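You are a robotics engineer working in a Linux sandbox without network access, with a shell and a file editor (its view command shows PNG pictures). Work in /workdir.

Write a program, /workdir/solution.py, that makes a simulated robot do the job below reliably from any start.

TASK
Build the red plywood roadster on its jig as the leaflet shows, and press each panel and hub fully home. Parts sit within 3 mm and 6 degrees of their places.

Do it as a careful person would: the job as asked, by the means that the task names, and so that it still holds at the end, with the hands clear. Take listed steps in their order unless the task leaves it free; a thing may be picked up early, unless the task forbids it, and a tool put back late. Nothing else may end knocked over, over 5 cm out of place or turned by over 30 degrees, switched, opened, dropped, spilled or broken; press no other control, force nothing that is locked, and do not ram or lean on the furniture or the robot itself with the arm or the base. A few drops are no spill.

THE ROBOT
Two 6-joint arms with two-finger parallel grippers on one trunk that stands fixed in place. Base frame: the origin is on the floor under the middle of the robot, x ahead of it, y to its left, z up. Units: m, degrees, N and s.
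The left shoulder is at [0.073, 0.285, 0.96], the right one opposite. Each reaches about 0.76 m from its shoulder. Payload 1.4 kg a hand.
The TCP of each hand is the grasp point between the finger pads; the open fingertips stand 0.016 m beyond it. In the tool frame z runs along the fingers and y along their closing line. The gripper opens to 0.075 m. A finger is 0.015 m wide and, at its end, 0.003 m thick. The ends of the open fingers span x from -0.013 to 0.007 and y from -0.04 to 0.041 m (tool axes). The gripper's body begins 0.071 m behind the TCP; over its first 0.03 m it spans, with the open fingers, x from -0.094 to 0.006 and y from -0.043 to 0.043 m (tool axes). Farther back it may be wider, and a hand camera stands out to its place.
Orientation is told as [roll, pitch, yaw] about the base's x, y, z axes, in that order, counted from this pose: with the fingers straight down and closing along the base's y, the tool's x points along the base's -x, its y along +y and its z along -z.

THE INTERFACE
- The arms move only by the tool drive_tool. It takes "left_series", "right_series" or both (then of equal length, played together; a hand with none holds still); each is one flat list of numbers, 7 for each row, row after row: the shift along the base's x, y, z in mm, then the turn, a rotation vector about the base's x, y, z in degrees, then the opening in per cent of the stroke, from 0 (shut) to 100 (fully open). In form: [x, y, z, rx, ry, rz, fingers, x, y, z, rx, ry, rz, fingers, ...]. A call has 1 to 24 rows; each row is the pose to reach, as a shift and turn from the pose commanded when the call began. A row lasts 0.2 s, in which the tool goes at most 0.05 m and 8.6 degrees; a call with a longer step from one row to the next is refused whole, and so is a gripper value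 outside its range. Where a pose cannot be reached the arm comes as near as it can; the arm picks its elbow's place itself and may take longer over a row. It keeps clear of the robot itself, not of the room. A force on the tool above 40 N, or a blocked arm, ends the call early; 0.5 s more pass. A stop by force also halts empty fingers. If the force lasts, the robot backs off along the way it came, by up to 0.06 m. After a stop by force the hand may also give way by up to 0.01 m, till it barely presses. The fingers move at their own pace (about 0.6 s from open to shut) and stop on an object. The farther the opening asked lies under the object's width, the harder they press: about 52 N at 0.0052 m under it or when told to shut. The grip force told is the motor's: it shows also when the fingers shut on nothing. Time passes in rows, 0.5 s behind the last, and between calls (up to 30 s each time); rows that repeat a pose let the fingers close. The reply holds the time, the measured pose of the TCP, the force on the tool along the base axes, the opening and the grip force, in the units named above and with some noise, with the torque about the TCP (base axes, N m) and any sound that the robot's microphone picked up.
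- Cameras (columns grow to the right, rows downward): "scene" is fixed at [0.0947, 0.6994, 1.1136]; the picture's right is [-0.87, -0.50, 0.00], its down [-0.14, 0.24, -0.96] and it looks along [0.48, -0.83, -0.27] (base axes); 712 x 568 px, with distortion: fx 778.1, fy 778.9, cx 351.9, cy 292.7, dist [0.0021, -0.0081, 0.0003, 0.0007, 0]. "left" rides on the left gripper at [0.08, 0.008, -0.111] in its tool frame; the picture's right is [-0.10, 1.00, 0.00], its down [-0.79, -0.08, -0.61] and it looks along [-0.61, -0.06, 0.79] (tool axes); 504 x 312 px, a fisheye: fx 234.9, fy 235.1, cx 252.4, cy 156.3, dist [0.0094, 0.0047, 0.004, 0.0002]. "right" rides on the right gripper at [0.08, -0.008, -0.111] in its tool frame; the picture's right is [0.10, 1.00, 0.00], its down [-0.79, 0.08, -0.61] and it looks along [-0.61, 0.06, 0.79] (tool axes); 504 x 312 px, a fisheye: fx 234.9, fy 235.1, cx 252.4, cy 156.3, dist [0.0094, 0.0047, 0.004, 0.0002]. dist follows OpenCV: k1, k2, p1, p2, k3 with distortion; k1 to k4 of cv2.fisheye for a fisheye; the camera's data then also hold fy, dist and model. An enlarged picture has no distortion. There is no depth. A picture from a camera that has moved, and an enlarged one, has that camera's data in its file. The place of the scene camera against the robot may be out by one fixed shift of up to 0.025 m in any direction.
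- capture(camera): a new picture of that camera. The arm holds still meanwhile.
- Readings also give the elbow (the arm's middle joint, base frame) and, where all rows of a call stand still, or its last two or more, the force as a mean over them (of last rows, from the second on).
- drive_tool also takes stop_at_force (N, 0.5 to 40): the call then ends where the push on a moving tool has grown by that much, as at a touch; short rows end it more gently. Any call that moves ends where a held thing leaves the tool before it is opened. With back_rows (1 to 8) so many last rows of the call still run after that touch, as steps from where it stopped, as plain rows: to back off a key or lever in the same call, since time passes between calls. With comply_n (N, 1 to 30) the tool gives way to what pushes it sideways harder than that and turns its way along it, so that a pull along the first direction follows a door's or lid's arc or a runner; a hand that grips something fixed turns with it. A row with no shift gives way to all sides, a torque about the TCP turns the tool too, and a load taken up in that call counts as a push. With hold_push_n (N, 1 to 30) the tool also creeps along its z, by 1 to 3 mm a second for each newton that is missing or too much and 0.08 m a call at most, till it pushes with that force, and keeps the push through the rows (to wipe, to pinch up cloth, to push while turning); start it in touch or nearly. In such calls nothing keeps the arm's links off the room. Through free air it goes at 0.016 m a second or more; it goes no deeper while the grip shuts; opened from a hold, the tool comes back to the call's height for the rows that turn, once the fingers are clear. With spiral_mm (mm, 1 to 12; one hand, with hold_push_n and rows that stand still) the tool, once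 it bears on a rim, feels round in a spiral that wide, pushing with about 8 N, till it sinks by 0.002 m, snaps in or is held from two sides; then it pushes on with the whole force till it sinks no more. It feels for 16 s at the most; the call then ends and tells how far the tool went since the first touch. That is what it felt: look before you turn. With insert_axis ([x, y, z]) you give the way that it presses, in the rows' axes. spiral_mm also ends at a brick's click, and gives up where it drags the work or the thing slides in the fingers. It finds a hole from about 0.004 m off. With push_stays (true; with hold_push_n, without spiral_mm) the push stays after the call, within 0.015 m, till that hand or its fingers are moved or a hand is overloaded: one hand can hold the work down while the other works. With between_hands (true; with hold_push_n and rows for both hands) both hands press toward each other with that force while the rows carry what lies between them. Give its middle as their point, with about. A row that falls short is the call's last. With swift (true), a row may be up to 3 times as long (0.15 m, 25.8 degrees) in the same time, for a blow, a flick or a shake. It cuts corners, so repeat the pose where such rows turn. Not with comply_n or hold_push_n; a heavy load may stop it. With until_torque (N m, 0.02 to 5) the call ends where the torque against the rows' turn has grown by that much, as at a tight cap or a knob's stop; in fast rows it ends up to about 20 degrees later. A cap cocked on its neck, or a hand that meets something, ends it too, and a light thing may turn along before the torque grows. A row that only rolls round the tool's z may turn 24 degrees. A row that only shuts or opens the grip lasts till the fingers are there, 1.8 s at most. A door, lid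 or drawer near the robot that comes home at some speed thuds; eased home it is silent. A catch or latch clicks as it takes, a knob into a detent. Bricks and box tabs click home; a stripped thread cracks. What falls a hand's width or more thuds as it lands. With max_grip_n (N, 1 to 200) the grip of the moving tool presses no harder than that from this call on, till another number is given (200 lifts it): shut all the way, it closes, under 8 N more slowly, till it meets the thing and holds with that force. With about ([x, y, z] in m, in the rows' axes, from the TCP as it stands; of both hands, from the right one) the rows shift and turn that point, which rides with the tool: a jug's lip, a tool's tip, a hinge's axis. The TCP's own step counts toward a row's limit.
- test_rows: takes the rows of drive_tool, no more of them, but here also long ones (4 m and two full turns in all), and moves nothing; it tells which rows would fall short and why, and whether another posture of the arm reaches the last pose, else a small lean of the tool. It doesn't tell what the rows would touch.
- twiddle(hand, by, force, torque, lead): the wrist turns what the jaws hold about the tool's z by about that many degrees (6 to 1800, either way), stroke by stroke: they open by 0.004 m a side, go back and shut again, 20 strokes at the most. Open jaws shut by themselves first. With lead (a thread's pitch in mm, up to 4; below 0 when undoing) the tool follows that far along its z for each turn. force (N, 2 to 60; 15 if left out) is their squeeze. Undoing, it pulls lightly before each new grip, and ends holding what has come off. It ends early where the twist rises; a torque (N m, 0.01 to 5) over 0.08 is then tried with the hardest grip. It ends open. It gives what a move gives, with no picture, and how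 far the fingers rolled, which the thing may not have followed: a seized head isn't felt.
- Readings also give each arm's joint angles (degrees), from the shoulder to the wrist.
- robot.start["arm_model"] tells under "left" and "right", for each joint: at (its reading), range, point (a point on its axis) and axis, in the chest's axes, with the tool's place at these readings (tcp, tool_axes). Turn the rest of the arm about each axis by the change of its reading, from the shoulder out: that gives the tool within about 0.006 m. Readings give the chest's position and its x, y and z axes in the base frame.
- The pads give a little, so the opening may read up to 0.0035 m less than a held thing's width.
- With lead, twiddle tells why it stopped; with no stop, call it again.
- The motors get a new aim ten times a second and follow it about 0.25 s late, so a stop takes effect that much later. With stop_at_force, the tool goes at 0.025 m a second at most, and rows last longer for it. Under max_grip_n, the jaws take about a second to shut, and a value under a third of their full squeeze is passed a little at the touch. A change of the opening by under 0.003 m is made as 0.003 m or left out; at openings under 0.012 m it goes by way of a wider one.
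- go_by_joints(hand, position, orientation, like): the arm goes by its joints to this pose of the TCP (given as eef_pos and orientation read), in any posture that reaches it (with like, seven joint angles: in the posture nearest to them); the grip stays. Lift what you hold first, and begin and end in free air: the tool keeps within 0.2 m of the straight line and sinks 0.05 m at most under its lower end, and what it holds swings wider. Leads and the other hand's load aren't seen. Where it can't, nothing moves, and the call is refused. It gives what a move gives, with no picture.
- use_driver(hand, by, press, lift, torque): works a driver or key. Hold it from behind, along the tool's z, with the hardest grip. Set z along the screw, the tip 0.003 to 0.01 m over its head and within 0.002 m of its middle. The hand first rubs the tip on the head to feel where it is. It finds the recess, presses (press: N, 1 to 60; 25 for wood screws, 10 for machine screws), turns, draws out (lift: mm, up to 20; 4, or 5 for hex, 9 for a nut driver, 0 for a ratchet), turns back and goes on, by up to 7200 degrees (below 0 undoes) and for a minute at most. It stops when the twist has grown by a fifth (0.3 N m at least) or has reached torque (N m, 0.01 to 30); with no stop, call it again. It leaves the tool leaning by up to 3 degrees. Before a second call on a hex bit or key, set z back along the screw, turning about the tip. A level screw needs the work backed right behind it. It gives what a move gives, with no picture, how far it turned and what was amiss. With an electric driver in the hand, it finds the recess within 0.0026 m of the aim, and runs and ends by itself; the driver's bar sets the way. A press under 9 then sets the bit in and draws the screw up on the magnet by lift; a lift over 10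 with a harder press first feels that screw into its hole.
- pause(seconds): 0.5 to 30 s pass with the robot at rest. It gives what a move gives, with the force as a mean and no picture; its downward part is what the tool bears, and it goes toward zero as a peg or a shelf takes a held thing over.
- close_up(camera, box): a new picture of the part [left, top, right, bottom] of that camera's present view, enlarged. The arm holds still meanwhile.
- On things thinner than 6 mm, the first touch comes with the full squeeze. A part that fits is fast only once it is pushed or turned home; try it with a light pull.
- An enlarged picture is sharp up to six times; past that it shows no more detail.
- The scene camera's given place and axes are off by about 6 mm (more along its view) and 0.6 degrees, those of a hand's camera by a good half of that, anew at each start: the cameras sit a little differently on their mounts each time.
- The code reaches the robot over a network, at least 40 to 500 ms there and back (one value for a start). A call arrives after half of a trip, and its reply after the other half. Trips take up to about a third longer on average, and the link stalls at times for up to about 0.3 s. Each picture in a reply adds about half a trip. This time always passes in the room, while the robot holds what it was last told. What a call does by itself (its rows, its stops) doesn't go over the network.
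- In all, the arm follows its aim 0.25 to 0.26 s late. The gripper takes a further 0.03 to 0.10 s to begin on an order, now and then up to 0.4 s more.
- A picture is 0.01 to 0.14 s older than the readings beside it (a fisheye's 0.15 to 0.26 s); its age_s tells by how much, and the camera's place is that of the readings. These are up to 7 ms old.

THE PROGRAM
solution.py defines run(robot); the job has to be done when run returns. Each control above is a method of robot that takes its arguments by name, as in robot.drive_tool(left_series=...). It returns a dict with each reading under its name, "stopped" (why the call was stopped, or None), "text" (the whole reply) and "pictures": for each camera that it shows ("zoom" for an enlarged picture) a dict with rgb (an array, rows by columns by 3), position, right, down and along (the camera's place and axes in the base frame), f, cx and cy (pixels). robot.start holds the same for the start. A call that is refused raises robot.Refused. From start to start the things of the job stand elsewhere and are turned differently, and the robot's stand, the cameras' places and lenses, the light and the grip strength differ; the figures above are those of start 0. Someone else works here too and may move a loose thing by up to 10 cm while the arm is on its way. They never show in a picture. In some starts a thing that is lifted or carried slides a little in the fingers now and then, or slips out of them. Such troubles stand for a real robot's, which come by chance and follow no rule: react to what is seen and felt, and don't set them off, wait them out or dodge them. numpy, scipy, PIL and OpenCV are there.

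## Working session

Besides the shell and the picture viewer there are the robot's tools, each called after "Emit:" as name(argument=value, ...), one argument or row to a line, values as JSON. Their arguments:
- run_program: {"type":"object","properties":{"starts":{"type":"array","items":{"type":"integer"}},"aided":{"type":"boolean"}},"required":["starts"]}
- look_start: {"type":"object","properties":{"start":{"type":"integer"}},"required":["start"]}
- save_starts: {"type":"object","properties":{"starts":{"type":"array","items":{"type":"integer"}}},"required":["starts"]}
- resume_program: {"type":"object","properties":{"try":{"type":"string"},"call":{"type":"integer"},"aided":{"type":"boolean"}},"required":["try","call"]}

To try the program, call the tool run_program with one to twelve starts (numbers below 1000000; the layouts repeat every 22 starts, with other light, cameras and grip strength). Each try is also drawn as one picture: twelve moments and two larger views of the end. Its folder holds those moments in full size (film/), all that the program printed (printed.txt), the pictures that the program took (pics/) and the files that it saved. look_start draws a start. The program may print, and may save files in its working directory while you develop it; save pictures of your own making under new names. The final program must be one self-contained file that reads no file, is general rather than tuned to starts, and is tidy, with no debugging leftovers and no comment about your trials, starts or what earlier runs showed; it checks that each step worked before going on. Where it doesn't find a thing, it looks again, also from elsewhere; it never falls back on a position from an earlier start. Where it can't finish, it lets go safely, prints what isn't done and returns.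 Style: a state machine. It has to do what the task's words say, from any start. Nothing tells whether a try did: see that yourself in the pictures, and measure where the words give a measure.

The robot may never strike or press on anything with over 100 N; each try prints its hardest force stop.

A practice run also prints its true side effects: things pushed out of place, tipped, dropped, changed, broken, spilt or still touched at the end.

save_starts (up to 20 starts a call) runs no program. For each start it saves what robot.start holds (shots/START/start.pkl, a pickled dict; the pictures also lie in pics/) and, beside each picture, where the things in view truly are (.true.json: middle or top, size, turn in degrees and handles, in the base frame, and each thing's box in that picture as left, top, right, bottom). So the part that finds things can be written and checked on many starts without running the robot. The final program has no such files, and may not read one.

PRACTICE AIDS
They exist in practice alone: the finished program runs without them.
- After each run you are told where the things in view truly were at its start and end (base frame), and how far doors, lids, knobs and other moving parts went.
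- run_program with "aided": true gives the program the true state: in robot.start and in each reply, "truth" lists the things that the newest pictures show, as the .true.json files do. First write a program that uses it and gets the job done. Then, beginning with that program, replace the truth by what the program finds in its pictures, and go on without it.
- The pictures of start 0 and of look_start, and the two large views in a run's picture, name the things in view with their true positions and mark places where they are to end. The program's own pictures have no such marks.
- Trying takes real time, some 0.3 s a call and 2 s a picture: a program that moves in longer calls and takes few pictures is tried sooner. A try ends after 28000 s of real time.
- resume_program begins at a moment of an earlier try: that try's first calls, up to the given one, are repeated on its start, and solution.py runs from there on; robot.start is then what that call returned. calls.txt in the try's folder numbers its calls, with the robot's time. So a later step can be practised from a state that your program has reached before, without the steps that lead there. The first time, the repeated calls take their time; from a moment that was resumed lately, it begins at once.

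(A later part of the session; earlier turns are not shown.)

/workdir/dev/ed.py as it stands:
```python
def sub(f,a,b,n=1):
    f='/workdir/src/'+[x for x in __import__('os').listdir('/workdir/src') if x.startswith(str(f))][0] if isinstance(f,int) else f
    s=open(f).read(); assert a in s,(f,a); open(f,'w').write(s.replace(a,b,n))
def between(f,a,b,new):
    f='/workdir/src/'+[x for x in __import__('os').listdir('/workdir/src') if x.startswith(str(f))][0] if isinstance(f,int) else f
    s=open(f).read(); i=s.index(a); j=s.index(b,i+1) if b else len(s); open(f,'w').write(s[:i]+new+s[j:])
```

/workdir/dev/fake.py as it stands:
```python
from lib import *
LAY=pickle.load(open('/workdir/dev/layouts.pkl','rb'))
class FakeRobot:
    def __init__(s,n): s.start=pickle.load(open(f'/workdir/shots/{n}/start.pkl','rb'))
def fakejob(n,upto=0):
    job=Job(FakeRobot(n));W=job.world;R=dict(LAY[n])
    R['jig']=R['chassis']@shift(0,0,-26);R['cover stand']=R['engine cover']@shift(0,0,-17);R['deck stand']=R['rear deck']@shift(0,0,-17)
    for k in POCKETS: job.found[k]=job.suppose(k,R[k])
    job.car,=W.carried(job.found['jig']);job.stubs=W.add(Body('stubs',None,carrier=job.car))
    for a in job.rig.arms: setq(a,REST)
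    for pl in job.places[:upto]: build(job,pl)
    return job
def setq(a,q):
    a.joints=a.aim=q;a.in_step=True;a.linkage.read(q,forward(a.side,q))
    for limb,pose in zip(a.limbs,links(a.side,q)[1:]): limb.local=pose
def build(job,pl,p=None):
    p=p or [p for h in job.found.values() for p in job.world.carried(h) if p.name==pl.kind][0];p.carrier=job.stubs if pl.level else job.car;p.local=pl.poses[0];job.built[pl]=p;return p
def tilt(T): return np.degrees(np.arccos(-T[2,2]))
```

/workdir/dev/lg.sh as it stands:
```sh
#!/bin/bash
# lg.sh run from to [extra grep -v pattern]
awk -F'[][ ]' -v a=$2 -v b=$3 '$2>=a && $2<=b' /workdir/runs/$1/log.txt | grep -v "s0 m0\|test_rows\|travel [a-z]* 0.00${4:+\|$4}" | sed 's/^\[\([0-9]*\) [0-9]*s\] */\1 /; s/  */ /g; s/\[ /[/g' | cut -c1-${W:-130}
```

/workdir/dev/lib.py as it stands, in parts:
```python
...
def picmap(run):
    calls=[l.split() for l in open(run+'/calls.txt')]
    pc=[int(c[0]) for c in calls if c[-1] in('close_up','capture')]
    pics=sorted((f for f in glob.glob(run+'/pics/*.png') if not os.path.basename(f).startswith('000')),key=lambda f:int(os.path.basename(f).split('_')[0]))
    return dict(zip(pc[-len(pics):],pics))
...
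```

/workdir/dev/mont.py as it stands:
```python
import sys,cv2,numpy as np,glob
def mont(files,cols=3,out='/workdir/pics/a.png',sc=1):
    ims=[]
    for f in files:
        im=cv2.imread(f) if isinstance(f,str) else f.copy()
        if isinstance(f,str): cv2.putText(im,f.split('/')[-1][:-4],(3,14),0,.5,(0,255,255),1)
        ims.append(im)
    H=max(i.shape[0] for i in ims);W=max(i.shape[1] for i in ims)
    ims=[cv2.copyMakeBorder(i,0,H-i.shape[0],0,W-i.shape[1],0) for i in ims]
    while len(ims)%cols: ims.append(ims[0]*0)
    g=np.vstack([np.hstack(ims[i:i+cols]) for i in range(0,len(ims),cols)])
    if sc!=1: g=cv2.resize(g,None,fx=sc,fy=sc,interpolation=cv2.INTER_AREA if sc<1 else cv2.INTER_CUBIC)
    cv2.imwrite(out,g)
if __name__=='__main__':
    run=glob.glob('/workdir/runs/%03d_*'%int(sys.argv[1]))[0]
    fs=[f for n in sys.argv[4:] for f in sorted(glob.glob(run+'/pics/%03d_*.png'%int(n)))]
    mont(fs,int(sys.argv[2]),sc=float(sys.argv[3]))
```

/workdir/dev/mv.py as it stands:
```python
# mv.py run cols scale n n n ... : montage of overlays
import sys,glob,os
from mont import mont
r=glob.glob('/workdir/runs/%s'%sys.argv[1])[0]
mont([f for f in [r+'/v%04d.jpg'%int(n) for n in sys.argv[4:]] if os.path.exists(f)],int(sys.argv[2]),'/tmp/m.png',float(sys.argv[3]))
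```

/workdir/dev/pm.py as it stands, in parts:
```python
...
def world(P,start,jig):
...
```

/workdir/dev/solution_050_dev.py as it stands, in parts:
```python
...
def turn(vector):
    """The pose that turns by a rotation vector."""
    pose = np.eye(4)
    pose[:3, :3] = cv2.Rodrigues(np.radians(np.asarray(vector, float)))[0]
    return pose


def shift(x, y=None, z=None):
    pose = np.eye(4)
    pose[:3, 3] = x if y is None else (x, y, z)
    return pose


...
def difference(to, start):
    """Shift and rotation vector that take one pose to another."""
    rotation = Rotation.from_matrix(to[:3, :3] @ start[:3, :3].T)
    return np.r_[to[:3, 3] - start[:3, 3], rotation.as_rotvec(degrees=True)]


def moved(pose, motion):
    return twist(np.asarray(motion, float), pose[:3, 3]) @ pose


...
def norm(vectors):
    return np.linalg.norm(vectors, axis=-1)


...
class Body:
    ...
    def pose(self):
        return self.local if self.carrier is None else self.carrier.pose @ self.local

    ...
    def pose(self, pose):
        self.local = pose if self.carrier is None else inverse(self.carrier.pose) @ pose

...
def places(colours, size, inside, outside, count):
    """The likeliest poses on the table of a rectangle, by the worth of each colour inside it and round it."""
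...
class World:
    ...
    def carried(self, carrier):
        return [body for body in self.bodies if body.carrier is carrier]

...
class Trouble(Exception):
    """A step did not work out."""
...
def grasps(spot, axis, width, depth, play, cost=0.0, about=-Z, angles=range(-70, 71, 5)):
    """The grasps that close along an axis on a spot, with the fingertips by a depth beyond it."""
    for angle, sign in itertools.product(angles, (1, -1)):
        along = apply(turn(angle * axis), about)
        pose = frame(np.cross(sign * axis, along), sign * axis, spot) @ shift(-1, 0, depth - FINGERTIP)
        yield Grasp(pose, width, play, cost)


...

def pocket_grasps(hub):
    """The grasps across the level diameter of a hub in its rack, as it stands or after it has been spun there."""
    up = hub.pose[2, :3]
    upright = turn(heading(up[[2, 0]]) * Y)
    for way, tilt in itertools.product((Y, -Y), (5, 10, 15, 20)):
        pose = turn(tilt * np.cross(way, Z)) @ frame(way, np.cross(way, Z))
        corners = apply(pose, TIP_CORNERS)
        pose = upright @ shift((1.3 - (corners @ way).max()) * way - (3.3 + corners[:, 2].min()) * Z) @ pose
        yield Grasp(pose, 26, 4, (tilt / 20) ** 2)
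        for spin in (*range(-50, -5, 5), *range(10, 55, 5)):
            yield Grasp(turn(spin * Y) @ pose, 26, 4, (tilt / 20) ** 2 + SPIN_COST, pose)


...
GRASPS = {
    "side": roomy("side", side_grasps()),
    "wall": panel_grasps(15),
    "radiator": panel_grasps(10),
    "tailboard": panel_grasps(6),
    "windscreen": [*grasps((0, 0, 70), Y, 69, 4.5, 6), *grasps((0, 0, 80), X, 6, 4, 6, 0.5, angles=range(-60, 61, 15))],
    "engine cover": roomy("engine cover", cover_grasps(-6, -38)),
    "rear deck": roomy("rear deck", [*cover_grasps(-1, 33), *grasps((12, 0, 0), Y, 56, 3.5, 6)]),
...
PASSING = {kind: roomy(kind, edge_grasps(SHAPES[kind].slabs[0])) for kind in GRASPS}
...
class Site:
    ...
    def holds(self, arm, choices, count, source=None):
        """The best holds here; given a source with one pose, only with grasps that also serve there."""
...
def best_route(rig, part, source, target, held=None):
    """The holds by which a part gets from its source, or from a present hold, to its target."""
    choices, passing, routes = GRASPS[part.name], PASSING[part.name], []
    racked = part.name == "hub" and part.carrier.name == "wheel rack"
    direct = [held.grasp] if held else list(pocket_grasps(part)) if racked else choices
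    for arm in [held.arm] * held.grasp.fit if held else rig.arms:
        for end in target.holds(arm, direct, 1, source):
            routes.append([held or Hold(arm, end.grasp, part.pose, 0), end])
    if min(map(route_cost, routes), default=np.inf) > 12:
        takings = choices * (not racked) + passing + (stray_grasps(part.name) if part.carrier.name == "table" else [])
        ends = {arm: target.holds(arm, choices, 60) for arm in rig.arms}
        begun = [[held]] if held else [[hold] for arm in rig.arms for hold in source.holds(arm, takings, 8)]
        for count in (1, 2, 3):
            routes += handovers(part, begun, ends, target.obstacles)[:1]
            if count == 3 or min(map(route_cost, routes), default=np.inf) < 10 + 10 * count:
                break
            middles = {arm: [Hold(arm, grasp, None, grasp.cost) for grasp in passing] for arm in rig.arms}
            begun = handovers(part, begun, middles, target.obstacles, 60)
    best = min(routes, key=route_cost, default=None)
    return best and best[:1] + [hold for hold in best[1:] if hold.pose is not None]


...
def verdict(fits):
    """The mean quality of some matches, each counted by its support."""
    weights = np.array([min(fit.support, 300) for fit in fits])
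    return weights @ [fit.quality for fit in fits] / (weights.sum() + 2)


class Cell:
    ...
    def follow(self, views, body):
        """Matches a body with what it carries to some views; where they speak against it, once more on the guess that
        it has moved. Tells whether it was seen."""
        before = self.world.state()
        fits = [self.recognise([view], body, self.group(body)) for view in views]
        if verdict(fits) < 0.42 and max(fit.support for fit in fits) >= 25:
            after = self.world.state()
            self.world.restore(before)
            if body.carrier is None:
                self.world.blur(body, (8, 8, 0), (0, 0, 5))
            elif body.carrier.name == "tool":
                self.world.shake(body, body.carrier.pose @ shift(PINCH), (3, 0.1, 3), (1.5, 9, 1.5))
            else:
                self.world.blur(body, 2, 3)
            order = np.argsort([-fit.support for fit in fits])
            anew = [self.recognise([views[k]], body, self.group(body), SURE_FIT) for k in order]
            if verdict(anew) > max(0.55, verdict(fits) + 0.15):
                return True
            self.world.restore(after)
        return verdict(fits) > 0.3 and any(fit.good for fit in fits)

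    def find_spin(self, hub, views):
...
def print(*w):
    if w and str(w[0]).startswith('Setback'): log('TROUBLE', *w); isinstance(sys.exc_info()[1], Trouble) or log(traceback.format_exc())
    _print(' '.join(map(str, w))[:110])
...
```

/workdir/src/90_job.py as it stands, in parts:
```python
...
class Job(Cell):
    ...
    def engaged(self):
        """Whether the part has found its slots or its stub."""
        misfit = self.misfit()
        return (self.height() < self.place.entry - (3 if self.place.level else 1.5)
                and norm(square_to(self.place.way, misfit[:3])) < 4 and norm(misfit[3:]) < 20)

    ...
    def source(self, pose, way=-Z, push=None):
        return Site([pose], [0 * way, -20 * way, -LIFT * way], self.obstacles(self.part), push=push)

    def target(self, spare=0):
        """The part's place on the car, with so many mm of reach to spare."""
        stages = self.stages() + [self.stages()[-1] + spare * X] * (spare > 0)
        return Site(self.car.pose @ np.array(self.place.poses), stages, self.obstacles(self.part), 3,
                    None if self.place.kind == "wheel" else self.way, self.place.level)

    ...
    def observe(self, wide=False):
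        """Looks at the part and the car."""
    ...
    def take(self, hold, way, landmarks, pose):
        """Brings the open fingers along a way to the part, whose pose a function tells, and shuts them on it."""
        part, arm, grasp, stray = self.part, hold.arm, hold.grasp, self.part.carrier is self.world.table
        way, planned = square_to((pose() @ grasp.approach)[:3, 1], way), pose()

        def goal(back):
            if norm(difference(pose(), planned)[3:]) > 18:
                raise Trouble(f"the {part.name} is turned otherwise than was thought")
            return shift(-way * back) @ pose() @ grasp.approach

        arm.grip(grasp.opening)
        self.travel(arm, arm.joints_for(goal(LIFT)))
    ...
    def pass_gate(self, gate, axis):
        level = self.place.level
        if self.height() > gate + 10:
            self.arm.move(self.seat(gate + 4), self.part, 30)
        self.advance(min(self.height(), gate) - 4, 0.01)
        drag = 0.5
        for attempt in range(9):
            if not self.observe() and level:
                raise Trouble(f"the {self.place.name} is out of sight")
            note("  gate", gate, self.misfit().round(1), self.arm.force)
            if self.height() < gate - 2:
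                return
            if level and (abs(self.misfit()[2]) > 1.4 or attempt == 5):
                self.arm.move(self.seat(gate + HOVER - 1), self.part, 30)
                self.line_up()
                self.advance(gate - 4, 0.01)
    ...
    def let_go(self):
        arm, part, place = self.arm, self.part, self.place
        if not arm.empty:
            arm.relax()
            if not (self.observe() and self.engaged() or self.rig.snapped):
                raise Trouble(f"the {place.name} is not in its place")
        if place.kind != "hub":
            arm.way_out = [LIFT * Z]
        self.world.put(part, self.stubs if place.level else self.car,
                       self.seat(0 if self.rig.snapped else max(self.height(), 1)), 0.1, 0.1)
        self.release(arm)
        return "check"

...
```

View /tmp/m.png

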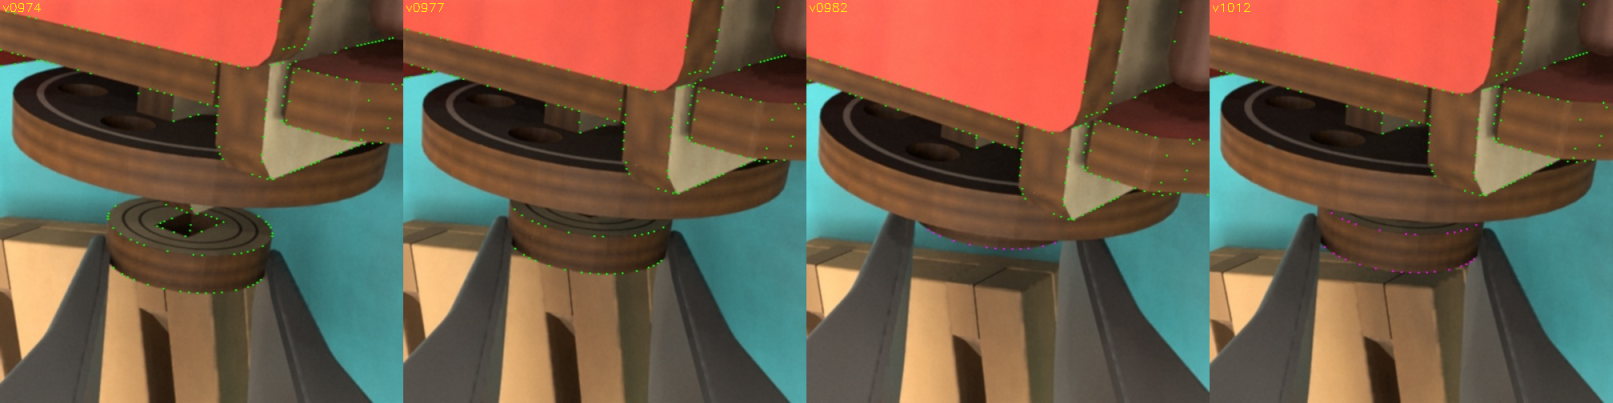

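```bash
cd /workdir; n=$(grep "TROUBLE.*wheel is out" runs/050_start149/log.txt | sed 's/^\[\([0-9]*\).*/\1/'); W=150 dev/lg.sh 050_start149 $((n-14)) $((n+4)) "see chassis S\|servo\|spin " ; echo; W=150 dev/lg.sh 050_start155 1112 1245 "see wheel rack\|see chassis S\|servo\|spin " | grep -vE "see chassis [FZ] q0.[5-9]" | head -70
```

```text
804 see chassis Z q0.61 s499 m1 [-0.4 -1. -0.6 0. 0. -0. ]
804 see wheel S q0.75 s20 m1 [-0.3 -0. -0.2 -0. 0.2 0. ]
804 see wheel Z q0.82 s92 m1 [0.1 -0.1 0. -0. -0.1 -0.1]
809 see chassis Z q0.59 s499 m0 [0. -0.4 0.1 0. -0. -0. ]
809 see wheel S q0.86 s23 m1 [-0.3 -0. 0.2 -0. 0.1 0. ]
809 see wheel Z q0.78 s95 m1 [0.1 0. 0.1 0. -0.1 -0. ]
809 STATE insert front right wheel t=1029
812 see chassis Z q0.54 s432 m10 [-1.8 2.6 0.3 0.3 0.1 0.2]
812 see wheel S q0.84 s7 m0 BAD [0. 0. -0.2 -0. 0.1 0. ]
812 see wheel Z q0.76 s90 m1 [0.3 -0.1 0.1 0.1 -0.4 -0.1]
812 gate 15.30 [2.2 -13.9 0.7 1.2 -0.7 -0.3] [0.65 0.23 -0.11]
815 chamfer -1.00 [-1.2 0.4 0.5 3.6 -0.8 -0.2] [0.7 -0.4 -0.9]
817 see chassis Z q0.59 s419 m1 [0.3 -0.8 0.1 -0. 0.1 -0.2]
817 see wheel Z q0.41 s90 m19 BAD [0. 0.4 0.3 0.2 -0.4 0.8]
817 see wheel Z q0.52 s68 m0 [-0. -0.1 0.6 0.1 -2. -0.3]
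817 TROUBLE Setback in insert: the front right wheel is out of sight
817 STATE recover front right wheel t=1037
820 see chassis Z q0.60 s499 m1 [0.3 -0.8 -0. 0. 0. -0.2]
820 see wheel S q0.89 s89 m1 [-0.6 -0. -0.2 -0.2 0.6 -0. ]
820 see wheel Z q0.83 s88 m3 [0.2 0.1 0.1 0.1 -0.1 0.1]
821 STATE carry front right wheel t=1046

1112 STATE insert rear right hub t=1470
1115 see hub Z q0.56 s56 m0 [0.1 -0. -0.1 0.1 -0. 0. ]
1115 gate 8.50 [-0.3 -5.3 0.6 -0.6 -0.7 -2.5] [0.51 -0.42 -0.04]
1119 see hub Z q1.00 s22 m0 [-0. -0. 0. -0.1 0. -0. ]
1119 gate end [-0.3 -1.5 0.4 -0.4 -0.7 -2.6] [0.1 -2.54 -0.43]
1119 STATE press rear right hub t=1477
1121 == push 14 False [0.4 0.5 -0. -0.5 -1. -2.8] 24.00
1123 == push 20 False [2.2 2.5 -0.6 -0.7 -1.4 -3.3] 24.00
1125 == push 26 False [1.7 9.1 0.2 -0.8 -2. -3. ] 24.00
1127 !! drive_tool stopped in row 9 (right hand): the arm was blocked (hand on something outside); the commanded pose is now the measured one ['stoppe
1127 == push 32 False [0.3 12.6 1.5 -0.6 -2.3 -2.5] 24.30
1127 STATE let_go rear right hub t=1490
1132 TROUBLE Setback in let_go: the rear right hub is not in its place
1132 STATE recover rear right hub t=1493
1135 see hub Z q0.05 s107 m6 BAD [-0.1 -0.5 0.4 1.4 0.1 0.8]
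1135 see hub Z q1.00 s95 m7 [1.5 -7. -1.8 4.3 1.1 2.9]
1136 STATE carry rear right hub t=1501
1138 see hub S q0.96 s88 m1 [-0.4 0.4 -0.7 0.1 0.5 0.4]
1138 see hub Z q1.00 s97 m1 [-0.1 -0.4 0.4 -0.1 -0.1 -0.3]
1138 held off plan by [-1.6 8.53 1.4 -4.26 -1.8 -2.92]
1138 ['right', 'left', 'right', 'right'] 49.11
1138 STATE hand_over rear right hub t=1501
1144 see hub S q0.73 s36 m2 [1.1 0.2 2.2 0.2 0.2 -0.1]
1144 see hub Z q0.86 s38 m1 [-0.3 0.2 -0.6 -0.3 0. -0.1]
1151 see hub F q0.00 s0 m1 BAD [0. 0. 0. 0. 0. 0.]
1151 see hub S q0.72 s37 m2 [0.1 0.1 0. 0.1 0. 0. ]
1151 see hub Z q0.98 s17 m1 [-1.2 0. 0.2 -0.1 -0. 0. ]
1155 see hub S q0.74 s18 m0 [-0.1 0. 0. 0. 0. -0. ]
1155 see hub Z q0.90 s23 m1 [-1. 0.3 0.2 -0.1 0. 0.1]
1157 == width 5.00 6 [-0.21 -0.15 -0.04 0.25 0.11 -0.07]
1162 STATE carry rear right hub t=1541
1164 see hub S q0.65 s35 m0 [-0.2 -0.1 0.1 0. 0.1 -0. ]
1164 see hub Z q0.92 s34 m4 [0.3 1.2 0.3 0. 0. -0.1]
1164 held off plan by [-0.94 0.06 0.97 -0.05 -0.15 0.16]
1164 ['left', 'right', 'right'] 32.80
1164 STATE hand_over rear right hub t=1541
1176 see hub F q0.94 s25 m2 [1.7 0.2 1.8 0.1 -0. -0. ]
1176 see hub Z q0.81 s81 m1 [0.1 -0.1 -0. -0.1 0.1 0.4]
1180 see hub Z q0.95 s74 m0 [0. -0.1 -0. 0.2 -0.2 0. ]
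1183 == width 24.50 26 [-0.07 -0.1 -0.02 0.44 0.15 0.31]
1188 STATE carry rear right hub t=1582
1190 see hub S q0.99 s5 m1 BAD [0.1 0.2 -1. -0.4 -0. -0.1]
1190 see hub Z q0.94 s83 m1 [0.2 -0.5 -0. 0.4 -0.2 -0.3]
1190 held off plan by [0.33 0.02 -0.36 0.08 -0.24 -0.4 ]
1190 ['right', 'right'] 13.01
1190 STATE offer rear right hub t=1582
1197 see hub S q0.98 s102 m0 [0.2 0.4 -0.1 0.5 0. 0.3]
1197 see hub Z q0.65 s18 m0 [-0.2 0.2 0.1 -0.1 0.1 -0. ]
1200 see hub Z q0.88 s85 m1 [0. -0.4 0.1 0.1 0. -0. ]
1205 see hub Z q0.79 s88 m1 [-0. -0.1 0. 0.6 0.1 0.1]
1205 STATE insert rear right hub t=1604
1208 see hub Z q0.85 s87 m1 [0. -0. 0. -0.3 0. -0.4]
1208 gate 8.50 [0.1 -7.4 -0.1 -0.8 0.1 -2.6] [-0.29 -1.89 0.83]
1211 chamfer 1.00 [-0.2 -7.7 0.1 -0.6 0.2 -2.5] [-0.7 -0.3 0. ]
1213 see hub Z q0.89 s72 m0 [0. 0. -0. -0.2 -0. -0.2]
1213 gate 8.50 [0.1 -7.6 -0. -1.2 0.1 -2.8] [-0.7 -0.3 0. ]
1216 chamfer 1.00 [-1.2 -1.9 3.3 -0.8 -0.4 -2.4] [-0.5 -1. -0.7]
1218 see hub Z q0.96 s64 m0 [0.1 0.2 -0. -0.2 -0.1 -0.3]
1218 gate 8.50 [0.3 -2.2 0.3 0.7 -0.6 -1.9] [-0.5 -1. -0.7]
1222 see hub Z q0.96 s61 m0 [-0. -0. 0. -0.1 0. -0.1]
1222 gate end [0.3 -2.2 0.2 -2.3 0.4 -1.7] [1.51 -2.88 -0.33]
1222 STATE press rear right hub t=1622
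1224 == push 14 False [-0.2 -2.1 -1.5 -2.4 0.6 -2. ] 24.50
1226 !! drive_tool None ['heard: snap']
1226 == push 20 True [-0.5 -0.8 -1.3 -2.3 0.6 -2. ] 24.50
1226 STATE let_go rear right hub t=1629
1230 see hub Z q0.91 s55 m0 [0. -0.1 0. -0.2 0.1 -0.1]
1233 STATE check rear right hub t=1640
1236 see hub F q0.85 s45 m0 [0. -0. -0.1 0. 0. 0. ]
1236 see hub Z q0.97 s83 m5 [-0.1 -0.2 0.2 -0.1 0. -0. ]
```

```bash
cd /workdir; W=150 dev/lg.sh 050_start160 1298 1356 "see wheel rack\|spin " | head -40; echo; W=150 dev/lg.sh 050_start161 665 770 "see panel rack" | head -60
```

```text
1298 see hub S q0.97 s59 m0 [-0.1 0. -0. 0.1 -0.1 -0.4]
1298 see hub Z q0.55 s36 m4 [0.1 0.4 0.7 0.3 -0.3 0.4]
1298 spun [0. 0. 0. -20. 0. 0.] [0.03 -0.08 0.03 0.38 -0.37 -0.13]
1298 STATE choose rear right hub t=1777
1298 == rear right hub 10.70 ['right', 'right']
1298 STATE pick rear right hub t=1777
1306 see hub F q0.84 s22 m0 [-0. -0.1 -0.1 -0.1 -0. -0. ]
1306 see hub S q0.97 s55 m0 [-0. -0. -0. -0.4 0.1 -0.1]
1306 see hub Z q0.89 s56 m5 [-0. 0.1 0.1 -3.9 -0.1 0.1]
1307 servo r [0.2 0. -2. 0.1 -0. -0. ] -> [0.2 0. -2. 0.1 -0. -0. ] n 0
1310 see hub S q0.97 s41 m0 [-0. -0. 0. -0.6 0. -0. ]
1310 see hub Z q0.82 s57 m2 [-0. 0. -0. -1.8 -0. 0.1]
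1318 servo r [-1.1 0.5 -4.2 -2.4 0.1 0.1] -> [0.3 0.5 -2.7 -0. -0.1 -0.1] n 8
1319 == width 0.00 26 [3.13 -1.07 13.51 -0.12 -1.11 0.08]
1319 TROUBLE Setback in pick: the fingers missed the hub
1319 STATE recover rear right hub t=1813
1322 STATE search rear right hub t=1820
1328 see jig F q0.71 s57 m2 [-1.9 -0.6 -1.9 0.1 0.1 -0.2]
1328 see cover stand F q0.85 s16 m2 [1. 0.8 -0.6 0.1 0. 0.5]
1328 see panel rack F q0.98 s93 m2 [-1.2 -0.2 0.4 -0. 0.1 0.2]
1328 see deck stand F q0.82 s21 m1 [0.8 -1.4 0.2 -0. -0. 0.1]
1328 see side rack F q0.97 s43 m1 [-0.2 0.1 -0.4 -0.1 0.1 0.1]
1332 see jig F q0.72 s58 m2 [-2.8 0.6 -1.6 -0.1 0.2 0.2]
1332 see cover stand F q0.70 s26 m5 [-0.8 -2. -0.2 0.1 0.2 -0.8]
1332 see panel rack F q0.92 s55 m3 [0.1 0.3 1.7 0.2 0. -0. ]
1332 see deck stand F q0.73 s13 m4 [0.5 -3.1 -0.3 0. 0.1 -0.3]
1332 see side rack F q0.96 s31 m0 [-0.1 0. -0.2 -0. 0. 0. ]
1334 see hub Z q0.04 s47 m16 BAD [9. -1.8 4.4 -0.8 -15.5 -4. ]
1334 see hub S q0.21 s23 m13 BAD [3.5 2.9 -9.7 -1.5 0. -5.3]
1334 confirm 0.07 70 [414.1 -337.64 760.12] [-0.45 -0. 0.89]
1338 see jig F q0.69 s75 m1 [0.2 -0.5 0.3 -0.1 0. -0. ]
1338 see cover stand F q0.82 s17 m1 [0.4 0.4 -0.3 0. 0. 0.2]
1338 see panel rack F q0.98 s92 m1 [0.2 0.1 0.3 0. -0. -0. ]
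1338 see deck stand F q0.75 s13 m1 [0.3 0.4 -0.4 0. 0. 0.1]
1338 see side rack F q0.98 s49 m0 [-0. 0.1 0. -0. -0. 0. ]
1342 see jig F q0.74 s76 m0 [0.4 0.3 0.1 0. -0.1 0. ]
1342 see cover stand F q0.74 s30 m0 [0.1 -0.3 -0. -0. 0. -0. ]
1342 see panel rack F q0.95 s55 m1 [-0.6 -0. 0.1 0. 0. 0.1]
1342 see deck stand F q0.74 s16 m1 [0.5 -0.9 -0.1 -0. 0. 0.2]
1342 see side rack F q0.96 s39 m0 [-0.1 0.1 -0.1 -0. 0. 0. ]

665 see chassis F q0.79 s718 m0 [0.3 -0.4 -0.4 -0. 0. -0.1]
665 see chassis S q0.82 s1664 m1 [-0.1 -0. 0.1 0. 0. 0.1]
665 see chassis Z q0.87 s1437 m1 [-0.1 0.1 0.1 0.1 0. 0. ]
665 see engine cover F q0.84 s156 m1 [0. -0.1 0.1 -0. -0. -0. ]
665 see engine cover S q0.84 s490 m0 [-0. -0. 0. 0. -0. -0.1]
665 see engine cover Z q0.88 s453 m0 [-0. -0. 0. -0. -0. -0.]
665 == final engine cover True True [0. -0. 0.1 0. -0. -0.1]
665 STATE choose engine cover t=896
665 == windscreen 4.20 ['left', 'left']
665 STATE pick windscreen t=896
674 see windscreen F q0.85 s145 m1 [0.2 -0. -0.2 0.1 0.4 0.2]
674 see windscreen S q0.90 s426 m2 [-0.2 -0.1 0.2 -0.1 -0.3 -0.2]
674 see windscreen Z q0.82 s454 m1 [-0. 0. -0.1 0. 0. 0. ]
675 servo l [-1.5 -0.2 -1.3 0.1 0.1 -0.1] -> [-1.5 -0.2 -1.3 0.1 0.1 -0.1] n 0
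678 see windscreen S q0.92 s306 m1 [-0. -0.1 -0. 0. -0. 0. ]
678 see windscreen Z q0.69 s341 m0 [-0. 0. 0. -0. 0. -0.]
681 servo l [-0.6 -0.2 -4.3 0.1 0.4 -0.1] -> [0.8 0.4 0.4 0.2 -0.4 0.3] n 3
682 == width 0.00 69 [-0.99 -0.29 -0.28 -0.17 0.37 -0.2 ]
682 TROUBLE Setback in pick: the fingers missed the windscreen
682 STATE recover windscreen t=925
685 STATE search windscreen t=932
691 see jig F q0.70 s90 m3 [-2.3 0.9 -3.6 0.3 0.3 -0.2]
691 see wheel rack F q0.80 s124 m2 [1. -0.5 0.6 -0.1 0. 0.2]
691 see cover stand F q0.74 s27 m0 [0.1 -0.1 0. 0. -0. -0.3]
691 see deck stand F q0.69 s21 m1 [-1.3 3.5 -0.3 0. 0. 0.2]
691 see side rack F q0.98 s33 m0 [-0.5 0.3 -0. -0. -0. 0.1]
695 see jig F q0.68 s86 m1 [-2.2 0.3 -0.9 -0. 0.2 0.1]
695 see wheel rack F q0.70 s241 m1 [-0.7 -0.1 -0.1 0.1 -0. -0.1]
695 see cover stand F q0.95 s31 m0 [0. -0.3 0.1 -0. -0. -0.4]
695 see deck stand F q0.96 s9 m1 BAD [0.2 -2.1 -0. 0. 0. -0.3]
695 see side rack F q0.92 s35 m1 [-0.5 0.2 -0.8 -0.1 0.1 -0.1]
698 see windscreen Z q0.36 s455 m21 BAD [16.2 0.7 1.2 -0.7 3.3 -0.1]
698 see windscreen Z q0.75 s254 m22 [16.7 -2.4 2. -0.8 4. -0.3]
698 see windscreen S q0.85 s99 m5 [1.2 2. -2. 0.3 -0.3 0.1]
698 see windscreen Z q0.78 s462 m4 [-0.7 0.7 0.8 0. 0.3 -0. ]
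698 see windscreen Z q0.91 s258 m1 [0.1 -0. 0.1 -0. 0. -0. ]
698 see windscreen S q0.85 s98 m1 [-0. -0. -0. 0. -0.1 0. ]
698 confirm 0.82 818 [528.59 222.26 791.28] [-0.07 -0. 1. ]
698 STATE choose windscreen t=949
698 == windscreen 11.00 ['left', 'left']
698 STATE pick windscreen t=949
707 see windscreen F q0.73 s155 m0 [-0. -0.1 0. 0. 0.1 -0. ]
707 see windscreen S q0.85 s460 m1 [-0. -0. 0.1 0. -0.1 -0. ]
707 see windscreen Z q0.68 s508 m2 [0.1 0.1 -0.1 0.1 -0. -0. ]
708 servo l [-1.2 0. -0.7 0.1 0. -0.1] -> [-1.2 0. -0.7 0.1 0. -0.1] n 0
711 see windscreen S q0.86 s338 m1 [-0. 0. 0. -0. -0. -0.]
711 see windscreen Z q0.69 s365 m0 [0. 0. -0. -0. 0. -0.]
713 servo l [0.5 0.1 -4.2 0.1 0.3 -0.1] -> [0.8 0. 0.6 -0.1 -0.2 0.1] n 2
714 == width 0.00 69 [1.36 -0.83 3.26 -0.08 -0.38 -0.19]
714 TROUBLE Setback in pick: the fingers missed the windscreen
714 STATE recover windscreen t=977
717 STATE search windscreen t=984
723 see jig F q0.71 s91 m3 [-1.4 1.1 -3.4 0.2 0.3 -0. ]
723 see wheel rack F q0.80 s119 m1 [0.7 -0.4 0.6 -0.1 0. 0.1]
723 see cover stand F q0.68 s27 m0 [0. -0.1 0.1 -0. -0. -0. ]
723 see deck stand F q0.73 s23 m0 [-0.2 0.2 -0.1 0. 0. -0. ]
723 see side rack F q0.89 s32 m0 [-0. 0.5 0. -0. 0. 0. ]
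727 see jig F q0.67 s86 m1 [-1.6 0.4 -0.5 0. 0.2 0.1]
727 see wheel rack F q0.74 s238 m0 [-0.3 -0.1 0. 0. -0. -0.1]
727 see cover stand F q0.96 s26 m0 [-0.1 0.2 0. 0. -0. 0.1]
```

```bash
cd /workdir/dev; W=150 ./lg.sh 050_start161 727 790 "see " | head; python3 mv.py 050_start161 4 0.7 674 677 678 698 710 711 $(ls ../runs/050_start161/v07[2-4]*.jpg | sed 's/.*v0*\([0-9]*\).jpg/\1/' | sed -n '3,4p'); cp /tmp/m.png /tmp/m1.png;  python3 mv.py 050_start160 4 0.7 1306 1309 1310 1333
```

```text
730 confirm 0.08 861 [528.57 222.23 791.37] [-0.07 0. 1. ]
730 STATE survey windscreen t=1000
735 discover panel rack 0.71 214 [534.62 208.05]
745 STATE choose windscreen t=1017
745 == windscreen 17.70 ['left', 'left']
745 STATE pick windscreen t=1017
753 servo l [-1.1 0.8 -1.5 -0. 0.4 0.2] -> [-1.1 0.8 -1.5 -0. 0.4 0.2] n 0
764 servo l [-0.1 2.5 -1.2 -0.3 0.3 0.2] -> [0.3 -0.2 0.1 0.1 -0.2 0. ] n 8
765 == width 5.00 6 [-0.23 0.17 0.01 -0.13 0.17 -0.02]
767 STATE carry windscreen t=1055
```

View /tmp/m1.png

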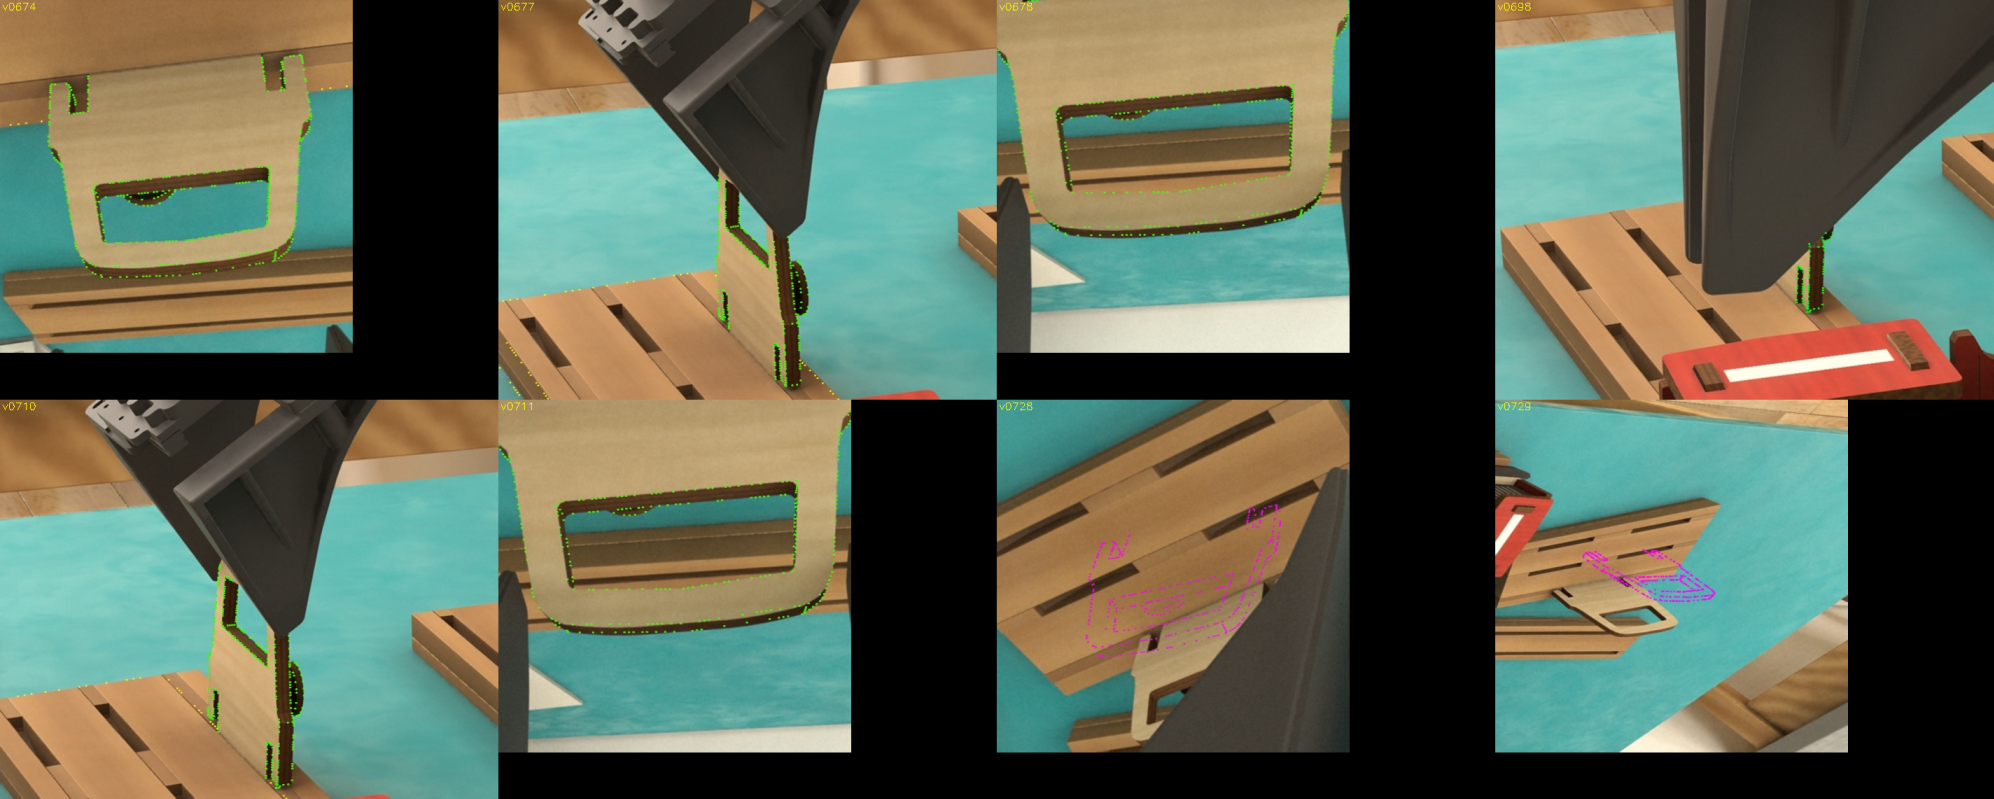

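View /tmp/m.png

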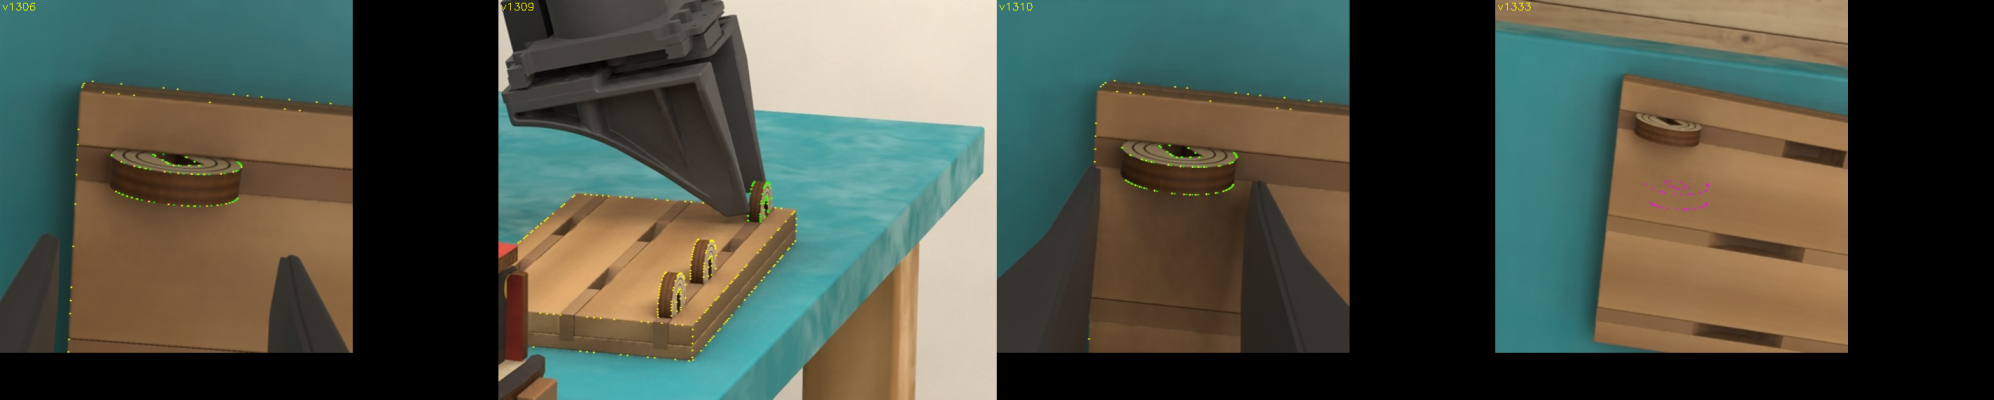

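```bash
cd /workdir/dev; cat > _e.py <<'E'
from ed import *
sub(70,'''    "windscreen": [*grasps((0, 0, 70), Y, 69, 4.5, 6), *grasps((0, 0, 80), X, 6, 4, 6, 0.5, angles=range(-60, 61, 15))],
''','''    "windscreen": [*grasps((0, 0, 80), X, 6, 6, 6, angles=range(-60, 61, 10)), *grasps((0, 0, 76), Y, 69, 10, 6, 4)],
''')
sub(80,'''        it has moved. Tells whether it was seen."""''','''        it has moved. Tells whether it was seen, or None if too little of it shows to tell."""''')
sub(80,'''        return verdict(fits) > 0.3 and any(fit.good for fit in fits)
''','''        if verdict(fits) > 0.3 and any(fit.good for fit in fits):
            return True
        return None if sum(fit.support for fit in fits) < 35 else False
''')
sub(90,'if not self.observe() and level:','if self.observe() is False and level:')
sub(90,'if not (self.observe() and self.engaged() or self.rig.snapped):','if not (self.observe() is not False and self.engaged() or self.rig.snapped):')
sub(90,'''        """Brings the open fingers along a way to the part, whose pose a function tells, and shuts them on it."""
''','''        """Brings the open fingers along a way to the part, whose pose a function tells, and shuts them on it.
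        At a hub in its pocket they do not follow its spin, lest one of them come to rest on the rack."""
''')
sub(90,'''            if norm(difference(pose(), planned)[3:]) > 18:
                raise Trouble(f"the {part.name} is turned otherwise than was thought")
            return shift(-way * back) @ pose() @ grasp.approach
''','''            turned = difference(pose(), planned)[3:]
            if norm(turned) > 18:
                raise Trouble(f"the {part.name} is turned otherwise than was thought")
            spin = turned @ planned[:3, 1] if in_pocket(part) else 0
            return shift(-way * back) @ pose() @ turn(-spin * Y) @ grasp.approach
''')
sub(70,'''def pocket_grasps(hub):''','''def in_pocket(part):
    return part.name == "hub" and part.carrier.name == "wheel rack"


def pocket_grasps(hub):''')
sub(70,'''    choices, passing, routes = GRASPS[part.name], PASSING[part.name], []
    racked = part.name == "hub" and part.carrier.name == "wheel rack"
''','''    choices, passing, routes, racked = GRASPS[part.name], PASSING[part.name], [], in_pocket(part)
''')
E
python3 _e.py; cat > t4.py <<'E'
from fake import *
import lib
ALL=GRASPS['windscreen']
for n in range(22):
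    job=fakejob(n,8); job.place=job.places[8]
    job.part=[p for p in job.world.carried(job.found['panel rack']) if p.name=='windscreen'][0]
    o=[]
    for w in (6,69):
        GRASPS['windscreen']=[g for g in ALL if g.width==w]
        best=None
        for arm in job.rig.arms:
            for h in job.target().holds(arm,GRASPS['windscreen'],1,job.source(job.part.pose)):
                if best is None or h.cost<best.cost: best=h
        o.append('%s %.1f tilt %.0f'%(best.arm.name[0],best.cost,tilt(best.grasp.pose)) if best else '-')
    print(n,o)
E
OMP_NUM_THREADS=1 python3 t4.py
```

```text
0 ['l 7.0 tilt 40', 'l 8.5 tilt 35']
1 ['l 4.7 tilt 10', 'l 6.9 tilt 20']
2 ['-', 'l 7.2 tilt 25']
3 ['r 4.9 tilt 30', 'l 9.2 tilt 40']
4 ['l 5.1 tilt 10', 'l 7.0 tilt 20']
5 ['r 7.0 tilt 50', 'l 10.3 tilt 45']
6 ['l 27.6 tilt 30', 'l 8.3 tilt 40']
7 ['l 8.7 tilt 50', 'l 8.4 tilt 40']
8 ['l 7.6 tilt 50', 'l 10.3 tilt 45']
9 ['l 4.7 tilt 20', 'l 7.0 tilt 20']
10 ['l 5.6 tilt 30', 'l 7.6 tilt 30']
11 ['l 4.6 tilt 30', 'l 7.9 tilt 30']
12 ['l 6.3 tilt 30', 'l 7.7 tilt 30']
13 ['l 5.1 tilt 10', 'l 6.9 tilt 20']
14 ['l 5.9 tilt 30', 'l 7.2 tilt 25']
15 ['l 4.7 tilt 10', 'l 6.9 tilt 20']
16 ['l 7.6 tilt 50', 'l 10.2 tilt 45']
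17 ['l 6.2 tilt 10', 'l 7.1 tilt 15']
18 ['-', 'l 8.3 tilt 40']
19 ['r 7.7 tilt 50', 'l 10.9 tilt 55']
20 ['l 6.0 tilt 30', 'l 7.5 tilt 30']
21 ['l 6.8 tilt 30', 'l 7.6 tilt 30']
```

```bash
cd /workdir/dev; a=$(grep "final rear right hub" ../runs/050_start153/log.txt | sed 's/^\[\([0-9]*\).*/\1/' | tail -1); b=$(grep "final front right hub" ../runs/050_start155/log.txt | sed 's/^\[\([0-9]*\).*/\1/'| tail -1); python3 - <<E
from lib import *
p=picmap('/workdir/runs/050_start153');q=picmap('/workdir/runs/050_start155')
mont([p[$a-1],p[$a],q[$b-1],q[$b]],4,'/tmp/m.png',0.7)
E
```

```text
(no output)
```

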